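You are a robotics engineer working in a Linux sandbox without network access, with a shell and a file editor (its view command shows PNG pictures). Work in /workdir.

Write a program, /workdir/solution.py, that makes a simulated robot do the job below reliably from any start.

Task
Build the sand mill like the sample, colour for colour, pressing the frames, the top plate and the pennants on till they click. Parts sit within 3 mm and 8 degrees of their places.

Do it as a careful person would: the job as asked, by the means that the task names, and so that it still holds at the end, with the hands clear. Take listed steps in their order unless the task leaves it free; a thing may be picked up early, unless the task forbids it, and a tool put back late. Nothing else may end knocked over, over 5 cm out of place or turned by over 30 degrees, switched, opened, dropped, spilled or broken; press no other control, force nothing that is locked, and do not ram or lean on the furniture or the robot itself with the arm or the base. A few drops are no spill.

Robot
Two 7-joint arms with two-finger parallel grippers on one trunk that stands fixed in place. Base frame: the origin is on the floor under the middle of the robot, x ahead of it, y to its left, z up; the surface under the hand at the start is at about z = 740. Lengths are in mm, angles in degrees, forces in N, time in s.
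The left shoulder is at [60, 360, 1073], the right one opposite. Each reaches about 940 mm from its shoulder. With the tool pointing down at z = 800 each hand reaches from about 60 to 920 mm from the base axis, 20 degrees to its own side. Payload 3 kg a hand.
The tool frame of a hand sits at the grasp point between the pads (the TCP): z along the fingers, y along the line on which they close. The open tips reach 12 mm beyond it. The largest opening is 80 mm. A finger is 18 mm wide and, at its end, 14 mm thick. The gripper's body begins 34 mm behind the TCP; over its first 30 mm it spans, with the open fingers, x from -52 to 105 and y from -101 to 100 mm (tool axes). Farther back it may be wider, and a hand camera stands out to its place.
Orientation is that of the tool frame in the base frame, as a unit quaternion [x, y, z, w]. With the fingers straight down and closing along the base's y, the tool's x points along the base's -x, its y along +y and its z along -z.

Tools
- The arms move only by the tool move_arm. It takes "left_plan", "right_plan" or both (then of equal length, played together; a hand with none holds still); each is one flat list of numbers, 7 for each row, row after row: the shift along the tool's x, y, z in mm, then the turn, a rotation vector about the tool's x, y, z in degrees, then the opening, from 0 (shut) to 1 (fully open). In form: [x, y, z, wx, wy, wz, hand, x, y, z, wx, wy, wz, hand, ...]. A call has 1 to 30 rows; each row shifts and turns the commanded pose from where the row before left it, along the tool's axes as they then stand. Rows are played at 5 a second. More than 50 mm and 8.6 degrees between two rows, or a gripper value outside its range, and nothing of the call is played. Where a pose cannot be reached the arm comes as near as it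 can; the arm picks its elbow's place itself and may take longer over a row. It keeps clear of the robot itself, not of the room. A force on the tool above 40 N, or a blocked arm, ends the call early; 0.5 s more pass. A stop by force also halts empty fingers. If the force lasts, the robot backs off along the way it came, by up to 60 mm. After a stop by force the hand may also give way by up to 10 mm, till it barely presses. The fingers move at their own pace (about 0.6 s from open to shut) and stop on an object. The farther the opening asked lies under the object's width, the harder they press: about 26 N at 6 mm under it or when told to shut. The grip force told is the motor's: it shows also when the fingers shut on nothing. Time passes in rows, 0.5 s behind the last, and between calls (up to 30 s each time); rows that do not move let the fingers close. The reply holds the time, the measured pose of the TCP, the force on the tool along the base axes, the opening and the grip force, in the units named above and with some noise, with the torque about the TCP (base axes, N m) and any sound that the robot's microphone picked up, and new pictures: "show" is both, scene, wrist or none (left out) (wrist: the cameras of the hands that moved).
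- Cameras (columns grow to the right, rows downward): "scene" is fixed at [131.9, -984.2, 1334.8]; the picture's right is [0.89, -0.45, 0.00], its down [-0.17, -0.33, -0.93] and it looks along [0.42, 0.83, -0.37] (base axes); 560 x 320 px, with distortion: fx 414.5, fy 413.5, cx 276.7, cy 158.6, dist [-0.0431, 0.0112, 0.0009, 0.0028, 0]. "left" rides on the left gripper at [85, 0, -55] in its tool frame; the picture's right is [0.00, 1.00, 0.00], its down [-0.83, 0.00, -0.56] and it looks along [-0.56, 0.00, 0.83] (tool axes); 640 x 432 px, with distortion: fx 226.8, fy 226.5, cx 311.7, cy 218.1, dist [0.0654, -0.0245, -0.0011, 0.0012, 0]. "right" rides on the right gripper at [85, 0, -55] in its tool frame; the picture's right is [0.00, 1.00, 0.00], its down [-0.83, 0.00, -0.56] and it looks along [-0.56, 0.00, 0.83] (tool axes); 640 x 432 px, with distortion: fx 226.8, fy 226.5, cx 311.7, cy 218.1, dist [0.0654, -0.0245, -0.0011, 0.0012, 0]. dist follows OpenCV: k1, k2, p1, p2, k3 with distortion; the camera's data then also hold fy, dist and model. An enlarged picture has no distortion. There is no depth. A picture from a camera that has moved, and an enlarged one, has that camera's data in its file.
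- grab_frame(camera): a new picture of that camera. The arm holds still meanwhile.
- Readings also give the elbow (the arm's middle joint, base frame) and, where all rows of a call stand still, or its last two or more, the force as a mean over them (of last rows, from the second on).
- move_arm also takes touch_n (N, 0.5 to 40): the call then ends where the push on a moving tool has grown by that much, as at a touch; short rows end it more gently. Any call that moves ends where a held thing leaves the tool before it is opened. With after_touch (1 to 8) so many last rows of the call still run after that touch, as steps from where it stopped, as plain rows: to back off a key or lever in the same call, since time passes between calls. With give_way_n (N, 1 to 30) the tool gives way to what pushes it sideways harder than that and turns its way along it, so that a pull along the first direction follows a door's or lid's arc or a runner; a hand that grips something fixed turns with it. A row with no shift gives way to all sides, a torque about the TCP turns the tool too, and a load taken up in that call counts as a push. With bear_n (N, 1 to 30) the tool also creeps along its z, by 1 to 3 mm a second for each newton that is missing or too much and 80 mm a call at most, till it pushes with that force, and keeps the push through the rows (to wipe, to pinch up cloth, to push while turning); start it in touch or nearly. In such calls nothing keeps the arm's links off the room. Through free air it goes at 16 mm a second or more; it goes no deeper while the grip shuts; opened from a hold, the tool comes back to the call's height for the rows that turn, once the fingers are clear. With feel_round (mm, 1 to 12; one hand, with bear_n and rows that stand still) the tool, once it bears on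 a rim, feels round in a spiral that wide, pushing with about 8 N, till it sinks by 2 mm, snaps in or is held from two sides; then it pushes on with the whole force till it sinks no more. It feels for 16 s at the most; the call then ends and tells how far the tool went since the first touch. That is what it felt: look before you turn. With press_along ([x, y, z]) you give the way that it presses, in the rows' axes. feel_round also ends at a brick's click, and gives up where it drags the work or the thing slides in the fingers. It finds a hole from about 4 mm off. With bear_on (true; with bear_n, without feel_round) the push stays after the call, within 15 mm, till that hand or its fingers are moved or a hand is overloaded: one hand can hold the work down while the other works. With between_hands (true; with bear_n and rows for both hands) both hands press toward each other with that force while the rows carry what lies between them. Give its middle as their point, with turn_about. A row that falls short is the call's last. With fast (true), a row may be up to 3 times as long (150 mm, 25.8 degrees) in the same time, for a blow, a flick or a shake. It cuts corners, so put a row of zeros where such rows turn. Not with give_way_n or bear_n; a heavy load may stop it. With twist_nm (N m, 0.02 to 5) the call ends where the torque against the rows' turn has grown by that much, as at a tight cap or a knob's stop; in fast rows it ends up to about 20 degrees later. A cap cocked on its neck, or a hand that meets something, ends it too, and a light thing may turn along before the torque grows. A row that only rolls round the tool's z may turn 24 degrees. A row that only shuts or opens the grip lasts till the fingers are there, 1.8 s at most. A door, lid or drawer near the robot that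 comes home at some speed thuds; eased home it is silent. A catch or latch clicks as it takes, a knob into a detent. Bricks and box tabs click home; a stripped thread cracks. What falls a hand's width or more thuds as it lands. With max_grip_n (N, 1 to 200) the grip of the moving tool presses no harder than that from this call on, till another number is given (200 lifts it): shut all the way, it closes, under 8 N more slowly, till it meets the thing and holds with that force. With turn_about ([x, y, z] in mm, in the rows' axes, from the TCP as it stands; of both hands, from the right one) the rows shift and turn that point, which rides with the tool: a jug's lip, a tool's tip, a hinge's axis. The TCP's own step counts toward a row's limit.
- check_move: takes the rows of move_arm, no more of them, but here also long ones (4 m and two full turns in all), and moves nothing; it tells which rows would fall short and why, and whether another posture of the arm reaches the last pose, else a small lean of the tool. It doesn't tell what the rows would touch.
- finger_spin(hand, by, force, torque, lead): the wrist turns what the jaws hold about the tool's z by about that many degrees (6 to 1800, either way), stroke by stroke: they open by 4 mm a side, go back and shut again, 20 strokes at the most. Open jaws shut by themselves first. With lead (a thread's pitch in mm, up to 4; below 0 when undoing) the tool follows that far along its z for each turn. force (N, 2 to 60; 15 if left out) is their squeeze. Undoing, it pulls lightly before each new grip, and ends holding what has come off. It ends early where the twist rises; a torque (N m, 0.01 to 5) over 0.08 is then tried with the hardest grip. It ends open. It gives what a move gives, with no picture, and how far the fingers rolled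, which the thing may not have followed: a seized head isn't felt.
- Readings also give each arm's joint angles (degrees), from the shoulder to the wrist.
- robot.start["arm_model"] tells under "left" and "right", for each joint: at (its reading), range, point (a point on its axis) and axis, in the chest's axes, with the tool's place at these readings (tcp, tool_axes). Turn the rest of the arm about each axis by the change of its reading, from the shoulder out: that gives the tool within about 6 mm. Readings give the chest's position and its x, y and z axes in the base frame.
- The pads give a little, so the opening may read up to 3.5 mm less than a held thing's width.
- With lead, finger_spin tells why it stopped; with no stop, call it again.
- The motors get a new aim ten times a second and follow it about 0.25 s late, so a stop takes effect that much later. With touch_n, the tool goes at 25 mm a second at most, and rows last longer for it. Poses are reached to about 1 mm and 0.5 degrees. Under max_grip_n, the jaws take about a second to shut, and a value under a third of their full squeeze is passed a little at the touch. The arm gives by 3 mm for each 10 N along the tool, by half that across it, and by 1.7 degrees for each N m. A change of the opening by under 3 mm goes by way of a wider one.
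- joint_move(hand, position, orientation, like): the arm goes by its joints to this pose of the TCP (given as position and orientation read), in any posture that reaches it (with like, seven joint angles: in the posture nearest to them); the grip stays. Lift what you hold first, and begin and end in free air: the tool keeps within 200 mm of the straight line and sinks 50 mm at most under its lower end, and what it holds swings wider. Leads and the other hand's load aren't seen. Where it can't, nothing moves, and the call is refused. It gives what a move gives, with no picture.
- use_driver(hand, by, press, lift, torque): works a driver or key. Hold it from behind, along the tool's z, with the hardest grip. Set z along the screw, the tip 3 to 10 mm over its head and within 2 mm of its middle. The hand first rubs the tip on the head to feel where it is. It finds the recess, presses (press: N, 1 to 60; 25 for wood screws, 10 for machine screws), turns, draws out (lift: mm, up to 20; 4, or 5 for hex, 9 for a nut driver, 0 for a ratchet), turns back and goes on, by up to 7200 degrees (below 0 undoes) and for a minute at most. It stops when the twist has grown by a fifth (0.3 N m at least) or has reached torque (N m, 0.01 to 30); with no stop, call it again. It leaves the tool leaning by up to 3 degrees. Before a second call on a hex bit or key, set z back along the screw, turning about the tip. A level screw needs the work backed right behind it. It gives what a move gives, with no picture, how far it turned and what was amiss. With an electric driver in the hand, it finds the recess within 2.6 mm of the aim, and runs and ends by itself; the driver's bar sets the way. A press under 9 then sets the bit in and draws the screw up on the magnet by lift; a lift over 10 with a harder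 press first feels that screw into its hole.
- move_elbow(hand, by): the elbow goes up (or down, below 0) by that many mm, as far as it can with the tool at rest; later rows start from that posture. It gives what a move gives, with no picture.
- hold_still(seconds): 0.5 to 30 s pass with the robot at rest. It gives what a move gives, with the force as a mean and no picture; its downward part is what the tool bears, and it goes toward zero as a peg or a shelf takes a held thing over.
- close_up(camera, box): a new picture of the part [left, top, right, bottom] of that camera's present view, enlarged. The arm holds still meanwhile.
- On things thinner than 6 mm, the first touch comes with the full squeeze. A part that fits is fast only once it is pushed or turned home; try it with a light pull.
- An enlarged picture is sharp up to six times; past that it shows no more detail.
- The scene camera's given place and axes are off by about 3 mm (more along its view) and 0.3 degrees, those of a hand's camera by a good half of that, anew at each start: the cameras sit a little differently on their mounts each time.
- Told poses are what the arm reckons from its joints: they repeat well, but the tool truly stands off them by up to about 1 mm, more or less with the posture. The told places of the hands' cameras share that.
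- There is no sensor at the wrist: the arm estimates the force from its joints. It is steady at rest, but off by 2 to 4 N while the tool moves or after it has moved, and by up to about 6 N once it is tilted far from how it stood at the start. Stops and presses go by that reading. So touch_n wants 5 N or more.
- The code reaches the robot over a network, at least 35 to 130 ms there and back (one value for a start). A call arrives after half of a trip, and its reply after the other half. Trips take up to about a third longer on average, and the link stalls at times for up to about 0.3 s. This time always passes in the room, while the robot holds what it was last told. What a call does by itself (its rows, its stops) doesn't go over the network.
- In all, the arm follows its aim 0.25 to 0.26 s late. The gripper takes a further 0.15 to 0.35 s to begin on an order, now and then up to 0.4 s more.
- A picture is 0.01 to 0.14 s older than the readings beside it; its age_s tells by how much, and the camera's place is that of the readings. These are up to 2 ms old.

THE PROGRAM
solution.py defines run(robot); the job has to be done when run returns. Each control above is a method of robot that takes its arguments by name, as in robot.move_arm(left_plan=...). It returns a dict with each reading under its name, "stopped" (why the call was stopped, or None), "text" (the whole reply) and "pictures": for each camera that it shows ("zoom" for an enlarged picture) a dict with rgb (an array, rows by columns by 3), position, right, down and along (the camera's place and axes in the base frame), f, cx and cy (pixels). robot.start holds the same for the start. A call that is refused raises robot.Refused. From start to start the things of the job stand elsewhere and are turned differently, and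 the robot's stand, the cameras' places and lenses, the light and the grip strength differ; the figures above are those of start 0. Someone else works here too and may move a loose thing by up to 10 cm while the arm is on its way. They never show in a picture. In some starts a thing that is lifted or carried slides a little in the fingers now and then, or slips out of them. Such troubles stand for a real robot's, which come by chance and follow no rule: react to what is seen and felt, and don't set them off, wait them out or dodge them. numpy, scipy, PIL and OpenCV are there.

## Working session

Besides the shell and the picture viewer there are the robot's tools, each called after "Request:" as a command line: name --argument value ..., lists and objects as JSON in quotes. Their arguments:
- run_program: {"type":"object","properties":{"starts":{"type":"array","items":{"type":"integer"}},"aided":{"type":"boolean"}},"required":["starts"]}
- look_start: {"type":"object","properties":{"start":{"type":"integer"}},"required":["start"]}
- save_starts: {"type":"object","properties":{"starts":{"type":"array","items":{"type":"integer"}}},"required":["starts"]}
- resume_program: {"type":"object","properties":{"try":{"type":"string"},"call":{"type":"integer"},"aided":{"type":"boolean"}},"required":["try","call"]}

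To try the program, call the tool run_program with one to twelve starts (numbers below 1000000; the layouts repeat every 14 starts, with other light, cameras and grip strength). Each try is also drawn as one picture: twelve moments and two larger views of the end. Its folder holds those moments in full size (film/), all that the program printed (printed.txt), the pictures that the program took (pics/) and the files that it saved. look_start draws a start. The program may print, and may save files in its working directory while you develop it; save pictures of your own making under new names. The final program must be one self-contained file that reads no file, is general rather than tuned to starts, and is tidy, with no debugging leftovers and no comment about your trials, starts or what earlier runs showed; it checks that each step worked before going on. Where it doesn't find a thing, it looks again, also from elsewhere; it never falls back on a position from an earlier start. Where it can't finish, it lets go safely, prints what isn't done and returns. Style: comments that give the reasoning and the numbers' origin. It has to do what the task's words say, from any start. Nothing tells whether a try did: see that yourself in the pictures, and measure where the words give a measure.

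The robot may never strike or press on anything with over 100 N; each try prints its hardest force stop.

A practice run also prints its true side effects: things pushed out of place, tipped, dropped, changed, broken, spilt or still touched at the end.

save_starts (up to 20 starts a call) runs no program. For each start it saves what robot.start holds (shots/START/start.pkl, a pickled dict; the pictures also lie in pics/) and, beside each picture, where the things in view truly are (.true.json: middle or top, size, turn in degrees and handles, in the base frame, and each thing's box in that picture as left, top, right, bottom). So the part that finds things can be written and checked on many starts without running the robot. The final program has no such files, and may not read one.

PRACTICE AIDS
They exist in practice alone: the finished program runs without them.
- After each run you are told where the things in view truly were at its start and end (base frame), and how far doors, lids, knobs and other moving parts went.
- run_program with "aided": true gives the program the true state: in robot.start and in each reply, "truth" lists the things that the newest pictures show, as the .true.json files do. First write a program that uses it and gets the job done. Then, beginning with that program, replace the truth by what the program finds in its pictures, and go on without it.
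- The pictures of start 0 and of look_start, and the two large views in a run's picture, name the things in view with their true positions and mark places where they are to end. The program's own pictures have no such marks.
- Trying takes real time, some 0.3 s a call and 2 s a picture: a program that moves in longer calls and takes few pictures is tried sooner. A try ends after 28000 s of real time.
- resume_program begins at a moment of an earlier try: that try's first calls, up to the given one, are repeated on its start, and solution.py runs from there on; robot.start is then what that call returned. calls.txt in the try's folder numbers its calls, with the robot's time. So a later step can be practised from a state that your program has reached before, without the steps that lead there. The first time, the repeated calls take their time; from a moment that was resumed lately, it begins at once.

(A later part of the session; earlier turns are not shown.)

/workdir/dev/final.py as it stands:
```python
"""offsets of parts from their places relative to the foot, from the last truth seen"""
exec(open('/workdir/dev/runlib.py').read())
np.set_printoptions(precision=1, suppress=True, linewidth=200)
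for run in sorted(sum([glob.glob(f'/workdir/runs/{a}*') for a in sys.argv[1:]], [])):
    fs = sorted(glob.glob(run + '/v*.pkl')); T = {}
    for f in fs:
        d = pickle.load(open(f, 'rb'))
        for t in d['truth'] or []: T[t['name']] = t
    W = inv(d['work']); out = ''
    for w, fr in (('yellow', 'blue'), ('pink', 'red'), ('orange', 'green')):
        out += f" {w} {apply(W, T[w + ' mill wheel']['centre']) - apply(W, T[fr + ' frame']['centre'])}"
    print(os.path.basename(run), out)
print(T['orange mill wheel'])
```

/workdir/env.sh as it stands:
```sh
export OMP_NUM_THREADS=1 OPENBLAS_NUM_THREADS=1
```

```bash
cd /workdir && cat src/g_bench.py && cat src/b_parts.py
```

```text
# ----------------------------------------------------------------------------------------------
# Knowing where everything is
# ----------------------------------------------------------------------------------------------

BOARD_LEVEL = 740 - TABLE_Z                          # in the base frame: the board lies on the table
# Places to look from: position of the TCP, yaw and lean.  The first three show the whole board,
# the others look round and over the mill.
LOOKOUTS = [((-190, -108, 285), 90, 8), ((0, -115, 285), 90, 10), ((190, -108, 285), 90, 8),
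            ((-170, 20, 230), 40, 10), ((60, -90, 300), 100, 15), ((-60, -150, 200), 90, 0),
            ((230, -130, 200), 90, 0), ((-230, -130, 200), 90, 0)]
BEFORE_MILL = ((-5, -130, 290), 90, 30)


class Part:
    def __init__(self, kind, colours, base=None, seat=(0, 0, 0)):
        self.kind, self.colours = kind, tuple(colours.split())
        self.base, self.seat = base, shift(seat)     # the part that it goes on, and where on it
        self.pose = None                             # None while it is unknown or in a hand
        self.last_seen = np.zeros(3)
        self.done = False                            # whether it is in its seat,
        self.pressed = False                         # and has clicked there if it is of a kind that does
        self.shifts = 0                              # how often it has been set aside
        self.troubles = collections.Counter()

    def __str__(self):
        return f'{self.colours[-1]} {self.kind.name}'

    @property
    def finished(self):
        return self.done and (self.pressed or not self.kind.clicks)

    @property
    def given_up(self):
        return max(self.troubles.values(), default=0) >= 4 or sum(self.troubles.values()) + self.shifts >= 16

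    @property
    def thing(self):
        return self.kind.shape, self.pose

    @property
    def looks(self):
        return self.kind.shape, self.colours, self.pose

    @property
    def design(self):
        """Its place on a foot that stands at the origin."""
        return self.base.design @ self.seat if self.base else pose()

    @property
    def place(self):
        return (self.base.pose if self.base.done else self.base.place) @ self.seat


def mill_parts():
    """The foot, then the parts in an order in which each can still be lowered into its place."""
    foot = base = Part(FOOT, 'teal')
    parts = [foot, Part(PAN, 'white', foot, (TOWER_X, 0, 4.4)), Part(PAIL, 'purple', foot, (RING_X, 0, 4.4))]
    seat = (TOWER_X, 0, FOOT_TOP)
    for frame_colour, wheel_colour in (('blue', 'yellow'), ('red', 'pink'), ('green', 'orange')):
        base, seat = Part(FRAME, frame_colour, base, seat), (0, 0, FRAME_HEIGHT)
        parts += [base, Part(WHEEL, wheel_colour, base, (0, 0, AXLE_Z))]
    plate = Part(PLATE, 'white', base, seat)
    hopper = Part(HOPPER, 'yellow', plate, (0, 0, 1))
    return (parts + [plate, hopper, Part(SIEVE, 'green', hopper, (0, 0, 33.2))]
            + [Part(PENNANT, 'white red', plate, (44 * a, 0, 10)) for a in (1, -1)])


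class Bench:
    """The two arms and what is known of the things before them.  One arm works at a time."""

    def __init__(self, robot):
        self.arms = [Arm(robot, side, shift(0, 0, BOARD_LEVEL)) for side in ('left', 'right')]
        self.arm = None
        self.foot, *self.parts = mill_parts()
        self.sample = [(p.kind.shape, shift(SAMPLE_AT) @ p.design) for p in (self.foot, *self.parts)]
        self.load = None                             # the part in the hand, and its pose in the tool frame
        self.held = None

    def things(self, *but):
        return FIXTURES + self.sample + [p.thing for p in (self.foot, *self.parts)
                                         if p.pose is not None and p not in but]

    def loose(self):
        return [p for p in self.parts if not p.done and p.pose is not None]

    def top(self):
        """The highest part so far on the tower's axis."""
        return [p for p in (self.foot, *self.parts) if p.done and p.kind not in (PAN, PAIL, WHEEL, PENNANT)][-1]

    def travel(self, goal):
        """Takes the empty hand to the goal, or a loaded one to a safe height over it."""
        arm, relief, load = self.arm, Relief(self.things()), ()
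        if self.load:
            load = room_for(self.load.kind, self.held)
            goal = relief.above(goal, load)
        route = relief.route(arm, arm.tool, goal, arm.opening, load)
        if arm.flipped and (route is None or arm.short_at(route) is not None):
            if route:
                arm.play(between(arm.aim, route[0], 20, 8))
            arm.unwind()
            route = relief.route(arm, arm.tool, goal, arm.opening, load)
        if route is None:
            raise Trouble('no free way')
        arm.follow(route, 30 if self.load else 45)

    def use(self, arm):
        if self.arm not in (None, arm):
            self.travel(self.arm.rest)
        self.arm = arm

    def find_foot(self):
        """Sets the work frame on the bare foot; the sample's foot is too built over to pass for it."""
        for arm in self.arms:
            arm.calibrate()
        for yaw in (None, 0, 35, -35):
            finds = [(0, None)]
            for arm in self.arms:
                if yaw is not None:
                    arm.go(hand_pose(arm.rest[:3, 3], yaw, 15))
                wide = arm.look(apply(arm.tool @ CAMERA, [(-200, -200, 100), (200, 200, 100)]))
                for spot in spots(wide, 'teal', [])[:3]:
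                    view = arm.look_at(FOOT.shape, shift(spot - FOOT.shape.centre), 45)
                    finds.append(recognise(view, FOOT, self.foot.colours, spot, [], [(0,)], 60))
            score, found = max(finds, key=first)
            if score > LIKELY:
                self.centre_on(found)
                self.foot.done = True
                for arm in self.arms:
                    arm.go(arm.rest)
                    arm.balance()
                return
        raise Trouble('the foot of the mill was not found')

    def centre_on(self, foot):
        for arm in self.arms:
            arm.work = arm.work @ shift(*foot[:2, 3], 0) @ turn(Z, heading(foot[:3, 0]))
            arm.aim = arm.tool
        self.foot.pose = pose()

    def go_to_lookout(self, lookout):
        position, yaw, lean = lookout
        for back in (0, 30, 60, 90):
            T = hand_pose(position - back * Y, yaw, lean + back / 10)
            cost, arm = min(((arm.posture(T[None])[0][0] + (arm is not self.arm), arm)
                             for arm in self.arms), key=first)
            if cost < 3.5:
                break
        self.use(arm)
        arm.opening = WIDEST
        self.travel(T)

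    def strip(self, x):
        """A picture of the table's whole depth, round this x."""
        return self.arm.look([(x + 130 * a, y, z) for a in SIDES for y, z in ((-180, -12), (180, 60))])

    def survey(self):
        """Measures the foot once more from nearer by, reads the sample and finds the loose parts."""
        self.go_to_lookout(LOOKOUTS[1])
        view = self.arm.look_at(FOOT.shape, pose(), 15)
        score, found = recognise(view, FOOT, self.foot.colours, FOOT.shape.centre, [], [(0,)], 15)
        if score > LIKELY:
            self.centre_on(found)
        for k in (1, 0, 2) if self.arm is self.arms[0] else (1, 2, 0):
            x = LOOKOUTS[k][0][0]
            self.go_to_lookout(LOOKOUTS[k])
            if k == 2:
                self.read_sample()
            self.scan(x)

    def read_sample(self):
        """Gives the frames and the wheels their order by the colours seen on the sample."""
        view = self.arm.look(np.add(SAMPLE_AT, [(-80, -40, 0), (80, 40, PLATE_Z), (80, -40, PLATE_Z)]))
        for kind in (FRAME, WHEEL):
            parts = [p for p in self.parts if p.kind is kind]
            looks = [(p.colours, p.pose, p.last_seen) for p in parts]
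            shown = np.zeros((3, 3))
            for level, part in enumerate(parts):
                points = apply(shift(SAMPLE_AT) @ part.design, kind.shape.points[::3])
                pixels = view.project(points[view.in_sight(points, self.sample)])
                if len(pixels):
                    shown[level] = [sample(view.tint(look[0]), pixels[None]).mean() for look in looks]
            order = max(itertools.permutations(range(3)), key=lambda o: shown[range(3), o].sum())
            for part, k in zip(parts, order):
                part.colours, part.pose, part.last_seen = looks[k]

    def identify(self, view, parts, near, reach):
        """Which of these parts is near this point?  Toppled poses are tried only if others fail."""
        best = (0, None, None)
        for groups in (UPRIGHT, TOPPLED):
            if best[0] < SURE:
                for part in {p.kind: p for p in parts[::-1]}.values():
                    found = recognise(view, part.kind, part.colours, near, self.things(part), groups, reach)
                    best = max(best, (*found, part), key=first)
        return best

    def try_spot(self, view, parts, spot):
        """Takes the pose of whichever of these parts a close look shows to be at the spot."""
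        score, T, part = self.identify(view, parts, spot, 35)
        if score < 0.2:
            return
        close = self.arm.look_at(part.kind.shape, T, 14)
        score, T, part = self.identify(close, parts if score < SURE else [part], apply(T, part.kind.shape.centre), 12)
        if score < LIKELY or apply(T, part.kind.shape.centre)[1] < TABLE[0, 1]:
            return
        known = any(p.kind is part.kind and p.pose is not None and close_to(p.kind, p.pose, T, 10, 181)
                    for p in self.parts)
        if not known and ('white' not in part.colours
                          or shows_all_round(close, part.kind.shape, part.colours, T, self.things(part))):
            part.pose, part.last_seen = T, T[:3, 3]

    def scan(self, x):
        """On a strip of the table, forgets the parts that have gone and looks for all missing ones."""
        view = self.strip(x)
        for part in self.loose():
            if abs(part.pose[0, 3] - x) < 120:
                score = support(view, *part.looks, self.things(part))
                if score is not None and score < LIKELY:
                    self.measure(part)
        for colour in [*PLASTICS, 'white']:
            tried = []
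            while len(tried) < 5:
                missing = [p for p in self.parts if p.pose is None and colour in p.colours]
                fresh = [s for s in (spots(view, colour, self.things()) if missing else [])
                         if on_table(s) and abs(s[0] - x) < 150 and all(norm(s - t) > 25 for t in tried)]
                if not fresh:
                    break
                tried.append(fresh[0])
                self.try_spot(view, missing, fresh[0])

    def look_on_mill(self, part):
        top = self.top()
        spot = np.array([TOWER_X, 0, apply(top.pose, top.kind.shape.hull)[:, 2].max() + 10])
        self.go_to_lookout((spot + (0, -50, 80), 90, 10))
        self.try_spot(self.arm.look_at(FRAME.shape, shift(spot - FRAME.shape.centre), 40), [part], spot)

    def look_from(self, lookout):
        with contextlib.suppress(Trouble):
            self.go_to_lookout(lookout)
            self.scan(lookout[0][0] + 200 * np.cos(np.radians(lookout[1])))

    def look_round(self, part):
        """Looks over the whole board again, first where this part was; others may have moved, too."""
        for lookout in sorted(LOOKOUTS[:3], key=lambda l: abs(l[0][0] - part.last_seen[0])):
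            self.look_from(lookout)

    def search(self, part):
        """Looks for a part that the look round the board has not shown: on the mill, then from elsewhere."""
        with contextlib.suppress(Trouble):
            self.look_on_mill(part)
        for lookout in LOOKOUTS[3:] + LOOKOUTS[:3]:
            if part.pose is None:
                self.look_from(lookout)
        if part.pose is None:
            raise Trouble('it was not found')

    def measure(self, part):
        """Takes a loose part's pose afresh from close by; forgets it if the part is not there."""
        kind, others = part.kind, self.things(part)
        view = self.arm.look_at(*part.thing, 10)
        score, T = settle(view, kind, part.colours, refine(view, kind, part.colours, part.pose, others), others)
        if close_to(kind, part.pose, part.place, 5, 30):         # on its seat, its height is known
            P = fit_seated(view, kind, part.colours, part.pose, others)
            score, T = max((score, T), (likeness(view, kind, part.colours, P, others), P), key=first)
        if score < SURE:
            near = apply(part.pose, kind.shape.centre)
            score, T = max((score, T), self.identify(view, [part], near, 15)[:2], key=first)
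        part.pose = T if score > LIKELY else None

    def measure_held(self):
        """Takes the pose of the part in the hand, and says whether it could be made out.

        It may have swung between the pads or slid down as far as they are long.  The distance of a
        thin pennant is hard to see, so there a pose near the known one is favoured.
        """
        kind, colours, tool = self.load.kind, self.load.colours, self.arm.tool
        guess = tool @ self.held

        def rated(T, favour=0.0):
            return favour + (support(view, kind.shape, colours, T) or 0), T

        view = self.arm.look_at(kind.shape, guess, 6)
        options = [rated(refine(view, kind, colours, guess, (), (5, 5, 5, 5, 5, 5))),
                   rated(refine(view, kind, colours, guess, (), UNMOVED), 0.12 * (kind is PENNANT))]
        if likeness(view, kind, colours, options[0][1]) < SURE:
            swings = [(tool @ turn(Y, a) @ turn(Z, b) @ self.held)[:3, :3]
                      for a in range(-48, 49, 6) for b in (-10, 0, 10)]
            for slid in (0, 12, 24):
                guesses = sweep(view, kind.shape, colours, apply(guess, kind.shape.centre) - slid * Z, swings, 18)
                options += [rated(with_flag(view, T, guess, ()) if kind is PENNANT else T, -0.05)
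                            for T in best_fits(view, kind.shape, colours, guesses[:6], ())[:1]]
        score, T = max(options, key=first)
        self.held = inv(tool) @ T
        return score > LIKELY

    def measure_base(self, base):
        """Takes the pose of the part of the mill that is to be built on.

        From elsewhere it may have looked 3 mm off, so the fit begins at several places.
        """
        shape, colours, known = base.looks
        others = self.things(base) + [(self.load.kind.shape, self.arm.tool @ self.held)]
        view = self.arm.look_at(shape, known, 6)
        guesses = [known] + [shift(2.5 * side * axis) @ known for axis in (X, Y) for side in SIDES]
        T = best_fits(view, shape, colours, guesses, others, (5, 5, 0.5, 0.05, 0.05, 3), (3, 2.5, 2, 1.2, 0.8, 0.6))[0]
        if (support(view, shape, colours, T, others) or 0) > LIKELY:
            base.pose = levelled(base.kind, T)


# ----------------------------------------------------------------------------------------------
# The toy.  Its sizes were taken from close pictures of the parts.  A part's origin is the middle
# of its underside (a wheel's: its middle), with x along the foot and z up as it sits on the mill.
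# ----------------------------------------------------------------------------------------------

SIDES = (-1, 1)
TOWER_X, RING_X = -20, 44                            # on the foot
FOOT_TOP, FRAME_HEIGHT = 24, 52
AXLE_Z, DISC_X = 29, 20.6                            # a wheel's height in its frame, and its discs' outer faces
PEGS = [(29 * a, 15 * b) for a in SIDES for b in SIDES]


def peg(x, y, z, height=6):
    return lathe([(3, z), (3, z + height - 2), (1.9, z + height)], (x, y), sides=10)


def foot_solids():
    solids = [tray(64.2, 34.1, [(1.8, 0), (1.8, 3.8), (1.2, 4.4)]),
              lathe([(17.7, 4.4), (17.7, 10.4), (14.6, 10.4), (14.6, 4.4)], (RING_X, 0))]
    for a in SIDES:
        solids += [block((TOWER_X + 23 * a, TOWER_X + 35 * a), (-24, 24), (4.4, FOOT_TOP)),
                   block((TOWER_X - 20, TOWER_X + 20), (26.5 * a, 29.4 * a), (4.4, 7.5))]
    return solids + [peg(TOWER_X + x, y, FOOT_TOP) for x, y in PEGS]


def frame_solids():
    half = [(24, 0), (24, FRAME_HEIGHT), (8, FRAME_HEIGHT), (4.2, 45.5), (4.2, 25.4)]
    wall = half + [(-y, z) for y, z in half[::-1]]
    return ([prism(wall, x, x + 12, axis=0) for x in (-35, 23)]
            + [block((-23, 23), (20 * a, 24 * a), (0, 6)) for a in SIDES]
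            + [peg(x, y, FRAME_HEIGHT) for x, y in PEGS])


def wheel_solids():
    paddle = block((-18.4, 18.4), (-0.95, 0.95), (-17.4, 17.4))
    return ([lathe([(3.4, -37.9), (3.4, 37.9)], axis=0, sides=12)]
            + [lathe([(18, x), (18, x + 2.2)], axis=0) for x in (-DISC_X, DISC_X - 2.2)]
            + [apply(turn(X, 60 * k), paddle) for k in range(3)])


class Kind:
    """What is the same for all parts of one make."""

    def __init__(self, name, shape, pinches=(), entry=0, inside=0, sides=(), likes=(), axis=None, presses=()):
        self.name, self.shape, self.clicks = name, shape, bool(presses)
        self.pinches = pinches       # (middle of the pads, closing direction, width, dislike)
        self.presses = presses       # where to click it home: (middle of the tips, direction, opening)
        self.entry = entry           # how far above its seat it, or a finger, first meets the mill
        self.inside = inside         # and how far above it no rim or peg can hold it up any more
        self.sides = sides           # its tilt when on its side, then tilts from which it tips to that
        self.axis = axis             # it may be turned at will about this axis
        self.likes = [pose()] + list(likes)          # other turns that leave it the same
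        self.paint = np.zeros(len(shape.points))     # which of a part's colours each point has


def all_round(step):
    return [turn(Z, a)[:3, 1] for a in range(0, 180, step)]


HALF_TURN = [turn(Z, 180)]
MAKESHIFT = 10                       # dislike of a hold that only serves to get a part out of a corner
FOOT = Kind('foot', Shape(foot_solids()))
FRAME = Kind(
    'frame', Shape(frame_solids()),
    [((0, y, z), X, 70, y / 14) for y in (0, 14) for z in (10, 24, 34, 43)]
    + [((29, 0, z), Y, 48, 2) for z in (10, 24, 34, 43)]
    + [((29, y, z), X, 12, 3) for y in (-15, 0, 15) for z in (14, 30, 44)],
    entry=6, inside=3.3, sides=(90, 75, 105), likes=HALF_TURN,
    presses=[((0, 0, 58), unit((x, y, 0)), 51) for x, y in PEGS[:2]])      # on two opposite pegs
# Pads that meet only the paddles' tips squeeze a wheel out, so they take the axle or a disc.  The
# axle's ends are best: held by them, the wheel is centred between the walls of its frame.
WHEEL = Kind(
    'wheel', Shape(wheel_solids()),
    [((0, 0, 0), X, 76, 0), ((12.3, 0, 0), Y, 36, 8), ((19.5, 0, 0), Y, 36, 2),
     ((0, 0, 14.5), X, 41, 1), ((32, 0, 0), Y, 7, MAKESHIFT)],
    entry=31, inside=5.3, likes=HALF_TURN, axis=X)
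PLATE = Kind(
    'top plate',
    Shape([block((-54, 54), (-24, 24), (0, 10))] + [peg(44 * a, 0, 10, 8) for a in SIDES],
          [(x, y, z, r, side) for z, side in ((0, -1), (10, 1))
           for x, y, r in [(0, 0, 9.1)] + [(x, y, 3.3) for x, y in PEGS]]),
    [((x, 0, z), Y, 48, x / 15) for x in (0, 10, 25, 44) for z in (9.5, 3)]
    + [((44, 0, 19.5), way, 6, MAKESHIFT) for way in all_round(30)],
    entry=6, inside=3.3, sides=(90,), likes=HALF_TURN, presses=[((0, 0, 10), way, 20) for way in all_round(45)])
PAN = Kind(
    'pan',
    Shape([tray(18, 21, [(2.5, 0), (4, 1.5), (4, 15.4), (3.4, 16), (2.6, 16), (2, 15.4), (2, 3.2)])]),
    [((0, 0, z), way, width, 0) for way, width in ((Y, 50), (X, 44)) for z in (15, 11, 5)]
    + [((0, 24, 14), Y, 2, MAKESHIFT), ((21, 0, 14), X, 2, MAKESHIFT)],
    entry=20, inside=2.9, sides=(90, 80, 100), likes=HALF_TURN)
PAIL = Kind(
    'pail', Shape([lathe([(13.3, 0), (13.8, 1), (14, 10), (16, 28), (14.2, 28), (12.6, 2)])]),
    [((0, 0, 22.5), Y, 32, 0), ((0, 0, 7), Y, 29, 1), ((0, 12.5, 31.5), Y, 5, MAKESHIFT)],
    entry=6, inside=4.3, sides=(86, 100, 110), axis=Z)
HOPPER = Kind(
    'hopper',
    Shape([lathe([(8, 0), (8, 9), (13, 9), (13, 12.4), (27, 30), (27, 40), (24.8, 40), (24.8, 31),
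                  (6, 12), (6, 0.5)])]),
    [((0, 0, 34), Y, 54, 0), ((0, 0, 30), Y, 54, 1), ((0, 0, -1), Y, 16, 4),
     ((0, 25, 41), Y, 4, MAKESHIFT)],
    entry=9, inside=5.3, sides=(58, 70, 80, 90, 100), axis=Z)
SIEVE = Kind(
    'sieve',
    Shape([lathe([(22, 0), (22, 6.8), (27, 6.8), (27, 17), (24.8, 17), (24.8, 9), (20.5, 9),
                  (20.5, 2)])]),
    [((0, 0, z), Y, 54, (16 - z) / 2) for z in (16, 12, 8)] + [((0, 25, 19), Y, 4, MAKESHIFT)],
    entry=7, inside=5.3, sides=(90, 80, 70), axis=Z)
FLAG_SOLID = prism([(43.1, 1.8), (58.9, 1.8), (50.9, 21.7)], -1, 1, axis=1)
PENNANT = Kind(
    'pennant', Shape([lathe([(8, 0), (8, 15)], sides=20), lathe([(2, 15), (2, 60.3)], sides=12), FLAG_SOLID]),
    [((0, 0, 27), way, 4, 0) for way in all_round(15)] + [((0, 0, 9), way, 16, 0) for way in all_round(30)]
    + [((4, 0, z), Y, 4, 7) for z in (40, 52)],
    entry=8, inside=4.3, sides=(96,), presses=[(60.3 * Z + 7 * way, way, 0) for way in all_round(45)])
PENNANT.paint[(PENNANT.shape.points[:, 0] > 2.1) & (PENNANT.shape.points[:, 2] > 40)] = 1   # the flag
FLAG = Shape([FLAG_SOLID], spacing=1.0)
BESIDE_MAST = Shape([lathe([(3.2, 15), (3.2, 61)], sides=12)])       # where the mast's edges could pass for the flag's

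PLATE_Z = FOOT_TOP + 3 * FRAME_HEIGHT

# The work frame has its origin under the middle of the foot, x towards the pail's ring and y
# towards the wall.  The work board and its fixtures are laid out round the foot like this.
BOARD = np.array([(-280, -125), (280, 130)])
TABLE = np.array([(-301, -168), (480, 181)])
NEXT_BOARD_X = 300
TABLE_Z, WALL_Y = -12, 186
BOARD_GREY = np.array([1.04, 1.0, 0.91])             # its red, green and blue under a plain camera
SAMPLE_AT = (194, 78, 0)
TABLE_TOP = Shape([block(*TABLE.T, (TABLE_Z - 1, TABLE_Z))], spacing=50)
BOARDS = Shape([block(x, BOARD[:, 1], (TABLE_Z, 0)) for x in (BOARD[:, 0], (NEXT_BOARD_X, TABLE[1, 0]))],
               spacing=50)
CORNER_BLOCKS = Shape([block((x0 * a, 74 * a), (y0 * b, 44 * b), (0, 11))
                       for a in SIDES for b in SIDES for x0, y0 in ((52, 37.5), (67.5, 22))])
RAILS = Shape([block((-22, 22), (11 * a, 15 * a), (0, 3.5)) for a in SIDES])
FIXTURES = ([(CORNER_BLOCKS, shift(at)) for at in ((0, 0, 0), SAMPLE_AT)]
            + [(RAILS, shift(x, y, 0)) for x, y in ((-129, 2), (-229, 2), (-206, -81))]
            + [(Shape([block((123, 193), (12, 30), (0, 0.2))]), pose())]        # the sample's label
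            + [(Shape([peg(0, 0, 0, 8)]), shift(x, -95, 0)) for x in (164, 227)]
            + [(Shape([lathe([(15, 0), (15, 10), (9, 10), (9, 0.1)], sides=16)]), shift(231, -25, 0))])


def floor_z(points, margin=0.0):
    """Height of the board or the table under each point; the boards count `margin` larger."""
    x, y = points[..., 0], points[..., 1]
    along = ((x > BOARD[0, 0] - margin) & (x < BOARD[1, 0] + margin)) | (x > NEXT_BOARD_X - margin)
    return np.where(along & (y > BOARD[0, 1] - margin) & (y < BOARD[1, 1] + margin), 0.0, TABLE_Z)
```

```bash
cd /workdir && cat dev/sum.sh dev/lg.sh; W=200 dev/lg.sh 032_start54 'identify|short at' | head -60
```

```text
#!/bin/bash
for d in $(ls -dv /workdir/runs/$1_*); do echo "== $(basename $d) snaps $(grep -c 'heard.*snap' $d/log.txt) moves $(grep -c MOVE $d/log.txt) misses $(grep -c 'lower False' $d/log.txt)"; grep -E "heard|!!|STOP|CHECK|CRASH|Error" $d/log.txt | grep -v "heard snap$" | sed -E 's/ +/ /g' | cut -c1-${W:-150}; done
#!/bin/bash
# lg.sh RUN [pattern to drop]
grep -v -E "${2:-identify}" /workdir/runs/$1/log.txt | grep -v -E '^\s+[~^]+$|in <lambda>|old = getattr|, in _$' | sed -E 's/ +/ /g; s/\[ /[/g; s/ \]/]/g' | cut -c1-${W:-170}
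[0s c10 p10] foot [714.9 81.4 -0.6] y-89.6 t0.0 mounts [-2. 0.9 1.7] [-1.3 -1. -1.4]
[15s c17 p13] foot [-0.1 -0.5 -0.3] y0.1 t0.0 mounts [-2. 0.9 1.7] [-1.3 -1. -1.4]
[76s c33 p26] sample blue yellow red pink green orange
[76s c39 p31] MOVE white pan seat left cost 0.9 w50 s0 [17. -116. 18.] yaw102 pitch-7 roll-1 -> [-19. 0. 23.] yaw-0 pitch-10 roll0
[92s c43 p32] measure white pan [17.4 -115.5 -0.8] y102.2 t0.0 moved[-0.2 -0. -0.3] s0.67 err[-1.1 0.1 -0.8]
[99s c49 p33] held d [-0.4 0.1 -0.3] [0. 0.1 -0.3] gap 49.2 s0.77 err[-1. 0.6 -1.2]
[104s c52 p34] held d [-0.1 0. 0.1] [-0.1 0.1 -0.2] gap 49.2 s0.71 err[-1. 0.3 -1.5]
[104s c53 p35] base teal foot [0.4 1.4 -1.7] y-0.5 t0.0 d [0.4 1.4 -1.7] s0.82 err[-2.1 0.9 -1.7]
[118s c69 p35] lower True off [-0.1 0.4 1.] F [0.1 0.7 2.7] calls 16
[121s c73 p36] check white pan [0.3 0.9 0.6] [-0.1 0.2 0.1] s0.97
[121s c74 p36] MOVE purple pail seat left cost 0.0 w32 s0 [148. -115. 26.] yaw15 pitch-0 roll-0 -> [44. 1. 29.] yaw15 pitch0 roll0
[126s c77 p37] measure purple pail [147.7 -114.2 -0.1] y8.5 t0.0 moved[-0.7 0.5 -0.2] s0.69 err[-1.8 0.7 -0.1]
[132s c83 p38] held d [0.2 -0.4 0.1] [1.2 0.1 0.] gap 29.5 s0.65 err[-1.3 0.7 -0.5]
[135s c85 p39] held d [-0. 0. 0.] [-0. 0. 0.] gap 29.5 s0.58 err[-2.5 0.6 -0.6]
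[135s c86 p40] base teal foot [0.2 1.5 -1.] y-0.7 t0.0 d [-0.2 0.1 0.8] s0.79 err[-2.3 1. -1.]
[144s c96 p40] lower True off [0.3 -0.1 1.1] F [1.8 0.2 2.8] calls 10
[148s c100 p41] check purple pail [0.4 -0.3 0.7] [-0.2 0.2 -0.] s0.78
[148s c101 p41] MOVE red frame ASIDE left cost 17.0 w12 s0 [-4. 141. 44.] yaw105 pitch24 roll5 -> [-193. 54. 47.] yaw120 pitch40 roll0
[158s c104 p42] measure red frame [23.6 137.5 -3.5] y16.7 t17.0 moved[0.6 0.2 0.3] s0.67 err[-1.1 -0.3 -1.8]
[165s c110 p43] held d [-0.4 -0.1 -0.2] [0.2 -0.2 -0.1] gap 11.8 s0.79 err[-0.6 0.2 -1.4]
[169s c113 p44] held d [2.2 -0.2 2.3] [0.4 1.1 -0.1] gap 11.8 s0.76 err[-2. 0.4 -0.9]
[177s c119 p45] measure red frame [-168.6 69.9 -0.7] y-149.9 t0.0 moved[0.3 -0.1 -1.6] s0.74 err[-0.7 0.7 -0.7]
[177s c120 p45] MOVE blue frame seat left cost 0.4 w70 s0 [-75. 87. 46.] yaw72 pitch0 roll0 -> [-20. 2. 70.] yaw89 pitch-0 roll-0
[187s c123 p46] measure blue frame [-75.2 88.2 -1.] y161.4 t0.0 moved[-0. 0.8 -0.2] s0.77 err[-1.5 -0.1 -1.]
[194s c129 p47] held d [-0.1 0.1 0.2] [-0. 0.2 0.] gap 69.6 s0.81 err[-0.8 0.5 -1.6]
[196s c131 p48] held d [0. -0. 0.2] [0. 0.1 -0.] gap 69.6 s0.79 err[-1.4 0.7 -0.1]
[196s c132 p49] base teal foot [0.2 1.4 -0.9] y-0.8 t0.0 d [-0. -0.2 0.1] s0.71 err[-2.3 0.8 -0.9]
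[203s c139 p49] heard snap
[204s c140 p49] lower False off [0.1 0.2 5.7] F [-0.9 -0.6 6.] calls 8
[206s c143 p50] held d [0.4 0. 5.7] [-0.1 0.6 -0.] gap 69.6 s0.73 err[-1.4 0.4 -0.5]
[206s c144 p51] base teal foot [0.2 1.4 -0.9] y-0.8 t0.0 d [0. 0. 0.] s0.10 err[-2.3 0.8 -34.9]
[214s c151 p51] lower False off [-0.1 -0.1 6.9] F [-0.2 -0.2 6.2] calls 7
[216s c154 p52] held d [0. 0. 0.] [-0. 0. -0.] gap 69.6 s0.73 err[-1.4 0. -1.4]
[216s c155 p53] base teal foot [0.2 1.4 -0.9] y-0.8 t0.0 d [0. 0. 0.] s0.06 err[-2.3 -0.2 -40.9]
[223s c162 p53] lower False off [-0.4 0.3 6.4] F [-0.6 2. 3.2] calls 7
[225s c165 p54] held d [-0. 0. 0.] [-0. 0. -0.] gap 69.6 s0.73 err[-1.5 0. -0.9]
[225s c166 p55] base teal foot [0.2 1.4 -0.9] y-0.8 t0.0 d [0. 0. 0.] s0.07 err[-2.3 0.8 -40.9]
[232s c173 p55] lower False off [0.8 0.6 6.4] F [1.1 -0.1 3.7] calls 7
[234s c176 p56] held d [0. -0. -0.] [0. 0. -0.] gap 69.6 s0.73 err[-0.7 0.2 -1.6]
[234s c177 p57] base teal foot [0.2 1.4 -0.9] y-0.8 t0.0 d [0. 0. 0.] s0.07 err[-2.3 -0.2 -41.9]
[241s c184 p57] lower False off [-0.1 -0.1 6.8] F [0.4 0.1 5.1] calls 7
[243s c187 p58] held d [-0. 0. -0.] [-0. -0. 0.] gap 69.6 s0.73 err[-1.1 0.8 -1.2]
[243s c188 p59] base teal foot [0.2 1.4 -0.9] y-0.8 t0.0 d [0. 0. 0.] s0.07 err[-2.3 0.8 -41.9]
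[250s c195 p59] lower False off [-0.3 -0.4 6.5] F [0.3 0. 4.5] calls 7
[252s c198 p60] held d [0. -0. -0.] [0. 0. -0.] gap 69.6 s0.73 err[-0.9 0.2 -1.2]
[252s c199 p61] base teal foot [0.2 1.4 -0.9] y-0.8 t0.0 d [0. 0. 0.] s0.07 err[-2.3 -0.2 -41.9]
[260s c207 p61] lower False off [-1.3 0.7 5.5] F [2.3 -0.6 3.4] calls 8
[262s c210 p62] held d [0.1 -0. -0.] [0. 0.1 0.] gap 69.6 s0.73 err[-1.1 0.1 -0.8]
[262s c211 p63] base teal foot [0.2 1.4 -0.9] y-0.8 t0.0 d [0. 0. 0.] s0.06 err[-2.3 -0.2 -40.9]
[268s c218 p63] lower False off [-0.5 0.3 6.7] F [2. -1.2 3.9] calls 7
[270s c221 p64] held d [0. 0. -0.] [-0. 0. -0.] gap 69.6 s0.73 err[-1. 0.7 -1.5]
[270s c222 p65] base teal foot [0.2 1.4 -0.9] y-0.8 t0.0 d [0. 0. 0.] s0.05 err[-3.3 -0.2 -41.9]
[277s c229 p65] lower False off [-0. 0.2 6.8] F [0.3 0. 3.6] calls 7
[279s c232 p66] held d [0. -0. 0.] [0. 0. 0.] gap 69.6 s0.73 err[-1.2 0.5 -1.2]
[279s c233 p67] base teal foot [0.2 1.4 -0.9] y-0.8 t0.0 d [0. 0. 0.] s0.04 err[-2.3 0.8 -40.9]
[286s c240 p67] lower False off [-0.2 0.1 6.7] F [1.4 2.4 4.4] calls 7
[288s c243 p68] held d [-0. 0. -0.] [-0. -0. -0.] gap 69.6 s0.73 err[-0.8 0.6 -0.7]
[288s c244 p69] base teal foot [0.2 1.4 -0.9] y-0.8 t0.0 d [0. 0. 0.] s0.06 err[-2.3 0.8 -40.9]
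[294s c250 p69] lower False off [0. 0. 6.8] F [0.9 -2.1 1.7] calls 6
[296s c253 p70] held d [0. -0. -0.] [0. 0. 0.] gap 69.6 s0.74 err[-1.5 0.6 -0.4]
```

```bash
cd /workdir && cat runs/03[012]_*/log.txt | grep "  base" | grep -v "start54" | sed -E 's/.* base ([a-z]+ [a-z ]+) .* s(-?[0-9.]+) .*/\2 \1/' | sort -n | awk '{print $1,$2,$3}' | uniq -c | head -30; W=220 dev/lg.sh 032_start50 'identify' | grep -n -B12 -A6 "wrist is locked" | cut -c1-220
```

```text
      1 -1.00 green frame
      3 0.00 teal foot
      5 0.01 teal foot
      4 0.04 teal foot
      5 0.05 teal foot
     11 0.06 teal foot
      7 0.07 teal foot
      1 0.08 teal foot
      1 0.10 teal foot
      1 0.11 teal foot
      1 0.14 red frame
      1 0.17 blue frame
      1 0.54 teal foot
      1 0.55 teal foot
      1 0.59 teal foot
      1 0.65 teal foot
      1 0.68 teal foot
      1 0.70 blue frame
      1 0.70 teal foot
      3 0.71 teal foot
      2 0.72 teal foot
      2 0.73 teal foot
      2 0.75 teal foot
      2 0.76 green frame
      3 0.76 teal foot
      4 0.77 green frame
      6 0.77 teal foot
      4 0.78 blue frame
      5 0.78 green frame
      2 0.78 red frame
13-[120s c70 p39] base teal foot [0.7 0.2 -0.5] y-0.1 t0.0 d [0.7 0.2 -0.5] s0.77 err[-0.4 -0.2 -0.5]
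14-[134s c87 p39] lower True off [0. 0.7 0.6] F [0. -0.6 5.3] calls 17
15-[137s c91 p40] check white pan [-0.1 0.6 0.5] [-0.2 0.3 0.4] s0.95
16-[137s c92 p40] MOVE purple pail seat left cost 11.0 w32 s0 [66. -167. 6.] yaw-102 pitch-56 roll0 -> [43. -1. 29.] yaw30 pitch30 roll0
17-[148s c96 p41] measure purple pail [77.9 -144.8 2.8] y-9.3 t86.4 moved[7.1 -2.5 0.5] s0.76 err[0.3 -0.9 1.7]
18-[148s c96 p41] !! purple pail: it has moved
19-[162s c104 p43] measure red pennant None 
20-[195s c113 p49] check white pan [-0.8 0.8 0.3] [-0.3 1.7 1.] s0.84
21-[195s c114 p49] MOVE purple pail seat left cost 13.6 w32 s0 [74. -169. 7.] yaw80 pitch36 roll0 -> [42. 0. 29.] yaw180 pitch-50 roll-0
22-[204s c117 p50] measure purple pail [77.3 -145.4 2.1] y-9.8 t88.1 moved[-0.6 -0.7 -0.7] s0.81 err[-0.3 -1.7 0.5]
23-[211s c123 p51] held d [0.1 -0.5 0.3] [1. -0. 1.1] gap 30.6 s0.78 err[0.2 -0.9 -0.2]
24-[211s c124 p51] short at 2 of 8 left [59. -93. 46.] yaw169 pitch-24 roll-22 cost [0.4] twist 76 (row 3: joint 2, 7 at its end (1 is at the shoulder); short by 41.0 mm and 56.0 degrees; another posture of th
25:[214s c126 p51] !! purple pail: the wrist is locked
26-[228s c133 p52] held d [-0.1 0.1 0.3] [-0.1 0.4 -0.1] gap 30.6 s0.79 err[-0.1 -0.2 0.5]
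27-[235s c139 p53] measure purple pail [17.1 -97.6 0.4] y-0.6 t0.0 moved[-0.1 0.3 -0.5] s0.86 err[0. 0. 0.4]
28-[241s c143 p55] measure purple pail [16.2 -98.2 0.1] y1.9 t0.0 moved[-0.9 -0.6 -0.3] s0.59 err[-0.9 -0.6 0.1]
29-[241s c144 p56] measure red pennant [-69.7 -155.3 -11.9] y62.6 t0.0 moved[-0.2 -0.7 0.] s0.86 err[-0.6 -0.5 0.3]
30-[250s c150 p59] check white pan [-0.4 0.1 0.3] [-0.2 -0.9 -0.] s0.89
31-[250s c151 p59] MOVE purple pail seat left cost 0.0 w32 s0 [16. -98. 26.] yaw15 pitch-0 roll-0 -> [45. 0. 30.] yaw15 pitch0 roll0
```

```bash
cd /workdir && . ./env.sh; W=220 dev/lg.sh 032_start53 'identify|short at' | grep -E "wheel|lower|held|!!|heard" | tail -52 | cut -c1-200; python3 dev/final.py 032
```

```text
[270s c227 p56] measure pink wheel [-228.3 -105.2 17.9] y-50.5 t50.7 moved[0. 0.3 -0.2] s0.76 err[0. -1. -0.1]
[277s c233 p57] held d [-0.5 0.1 0.1] [-0.1 0. -0.2] gap 75.2 s0.78 err[-0.1 -1.1 0.5]
[283s c236 p58] held d [0.1 0. 0.] [0. -0. -0.1] gap 75.2 s0.74 err[0.5 -1.5 -0.4]
[301s c259 p59] lower True off [0.1 -0.2 0.] F [3. -0.9 3.1] calls 22
[305s c263 p60] check pink wheel [0.5 -1.1 0.4] [0. -0. 0.1] s0.85
[316s c272 p62] held d [-0.3 0.2 -0.5] [-0.2 0.3 0.] gap 69.8 s0.78 err[0.7 -0.7 -0.5]
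[322s c276 p63] held d [-0.1 0. 0.1] [-0.1 -0.1 0.] gap 69.8 s0.76 err[1.2 -1. -0.3]
[331s c286 p64] lower True off [0. 0.3 2.2] F [1.2 0.9 -1.8] calls 9
[345s c301 p65] heard snap
[346s c303 p65] MOVE orange wheel ASIDE left cost 7.6 w36 s0 [-147. 3. 22.] yaw-0 pitch0 roll0 -> [-252. 78. 22.] yaw30 pitch-0 roll0
[354s c306 p66] measure orange wheel [-126.9 3.8 18.2] y180.0 t2.2 moved[0.6 1.3 0.1] s0.81 err[0.2 0.1 0.2]
[361s c312 p67] held d [-0.2 -0.2 -0.5] [0. 0.3 1.] gap 34.9 s0.81 err[-0.1 -0.5 -0.5]
[364s c314 p68] held d [0.2 0. -0.3] [0. -0.4 -0.3] gap 34.9 s0.82 err[0.5 -0.3 -0.1]
[370s c320 p69] measure orange wheel [-234.5 86.8 17.7] y-150.0 t4.1 moved[0.3 -1.4 -1.] s0.65 err[-0.5 -1.1 -0.3]
[370s c321 p69] MOVE orange wheel seat left cost 0.6 w76 s0 [-234. 87. 21.] yaw120 pitch-0 roll0 -> [-18. 0. 160.] yaw90 pitch-0 roll-0
[376s c324 p70] measure orange wheel [-233.2 86.4 17.8] y-150.1 t3.0 moved[1.2 -0.4 0.1] s0.66 err[0.8 -1.4 -0.2]
[383s c330 p71] held d [-0.1 0.1 0.] [-0.1 0. 0.2] gap 75.2 s0.76 err[0.8 -1.1 -0.2]
[389s c333 p72] held d [-0.1 0. 0.1] [0. 0. 0.] gap 75.2 s0.76 err[0.3 -0.9 -0.3]
[407s c356 p73] lower True off [-0.1 -0.2 0.5] F [-0.5 1.2 3.5] calls 22
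[411s c360 p74] check orange wheel [-1.9 -0.7 0.1] [-0. -5.9 -4.6] s0.66
[411s c360 p74] CHECK FAILED orange wheel
[411s c360 p74] !! orange wheel: it does not sit right
[428s c373 p78] MOVE orange wheel ASIDE right cost 25.1 w36 s10 [-8. -9. 159.] yaw-176 pitch-4 roll0 -> [99. -92. 21.] yaw150 pitch-10 roll0
[438s c377 p79] measure orange wheel [-19.7 1. 157.9] y-0.6 t170.5 moved[0.7 0.8 1.1] s0.64 err[0.4 -0.4 0.9]
[448s c384 p80] held d [0.1 0.1 -2.8] [0. 3.3 -0.2] gap 34.9 s0.78 err[0.4 -0.1 0.1]
[453s c387 p81] held d [-0.3 -0. 0.1] [0. -0.1 -0.1] gap 34.9 s0.82 err[-0.6 -0.8 0.7]
[460s c393 p82] measure orange wheel [88.2 -86.6 18.4] y-29.4 t175.9 moved[-0.9 -1.1 -0.3] s0.68 err[0.5 0.1 0.4]
[460s c394 p82] MOVE orange wheel seat right cost 1.3 w76 s0 [88. -88. 22.] yaw-119 pitch-20 roll0 -> [-19. 1. 160.] yaw-90 pitch-5 roll0
[469s c398 p83] measure orange wheel [88.3 -86.2 18.] y-29.2 t170.8 moved[0.2 0.4 -0.4] s0.75 err[0.6 0.5 -0.]
[476s c404 p84] held d [-0. 0.1 -0.4] [-0.1 -0. -0.1] gap 75.2 s0.73 err[0.3 0.4 -0.1]
[482s c408 p85] held d [0. -0. -0.] [-0. 0. -0.] gap 75.2 s0.75 err[-0. -0.3 0.3]
[501s c431 p86] lower True off [-0. -0.1 0.2] F [-1. -0.2 2.3] calls 22
[504s c435 p87] check orange wheel [-0.1 0.4 0.1] [-0. -0. -0.1] s0.96
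[519s c445 p89] held d [-0.6 -0.2 -0.] [-0.1 -0. 0.3] gap 47.2 s0.79 err[-0.5 -0.6 0.1]
[524s c448 p90] held d [-0. 0.1 -0.] [-0.1 0.1 -0.] gap 47.2 s0.82 err[-0.1 0. -0.4]
[533s c457 p91] lower True off [0.3 0.2 3.1] F [-0.2 0.3 -0.9] calls 8
[546s c472 p92] heard snap
[559s c482 p94] held d [-0.2 -0.3 -1.5] [0.4 0.2 0.] gap 51.8 s0.70 err[-0.3 -0.4 0.5]
[564s c485 p95] held d [0. 0.1 0.] [-0.1 0.1 0.] gap 51.8 s0.73 err[0.4 -1. -0.4]
[575s c499 p96] lower True off [-0.1 0.4 -0.7] F [-0.4 -1.4 1.4] calls 13
[590s c512 p99] held d [0.6 0.2 -0.1] [-0.4 0.4 0.] gap 53.3 s0.71 err[-0.5 -0.7 0.5]
[594s c515 p100] held d [-0. -0. 0.] [0. -0. -0.] gap 53.3 s0.67 err[-0.2 -0.7 0.8]
[605s c529 p101] lower True off [0.6 0.7 -0.5] F [0.2 -0.5 3.1] calls 13
[626s c545 p104] held d [0.1 -0.1 0.] [-0.1 0. 1.5] gap 3.2 s0.80 err[0.2 -0.5 -0.2]
[637s c550 p105] held d [0.1 -0. 0.1] [0. 0. 0.] gap 3.2 s0.84 err[-0.2 -0.5 -0.7]
[645s c559 p106] lower True off [-0.2 -0.2 4.2] F [-1.3 -0.6 -0.7] calls 8
[658s c574 p107] heard snap
[670s c584 p109] held d [0. 0. 0.] [0. 0. 0.] gap 3.6 s0.78 err[-0.2 0. -0.8]
[675s c587 p110] held d [0. -0.1 0.] [0. 0.1 1.5] gap 3.6 s0.83 err[-0.8 -0.6 0.1]
[684s c596 p111] lower True off [-0.2 -0.3 3.9] F [-0.6 -0.4 -0.4] calls 8
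[707s c617 p112] heard snap
[716s c625 p115] !! The sand mill is built.
032_start43  yellow [0. 0. 0.] pink [1. 1. 0.] orange [1. 0. 0.]
032_start46  yellow [ 0.7 -0.7  0. ] pink [0.7 0.7 0. ] orange [ 0.7 -0.7  0. ]
032_start47  yellow [ 0. -1.  0.] pink [-1. -0.  0.] orange [0. 0. 0.]
032_start49  yellow [0.7 0.7 0. ] pink [1.4 0.  0. ] orange [0.7 0.7 0. ]
032_start50  yellow [-1. -0.  0.] pink [0. 0. 0.] orange [0. 0. 0.]
032_start52  yellow [-1.  1.  0.] pink [-1. -0.  0.] orange [-0.  1.  0.]
032_start53  yellow [ 1. -0.  0.] pink [ 2. -1.  0.] orange [ 2. -0.  0.]
032_start54  yellow [-143.8  -80.7  -38. ] pink [-262.3 -132.5  -11. ] orange [-198.4  278.9  746. ]
{'name': 'orange mill wheel', 'centre': [630.0, 94.0, 770.0], 'size': [76.0, 36.0, 36.0], 'yaw': -59.0, 'tilt': 99, 'foot_top_z': [749.0, 790.0]}
```

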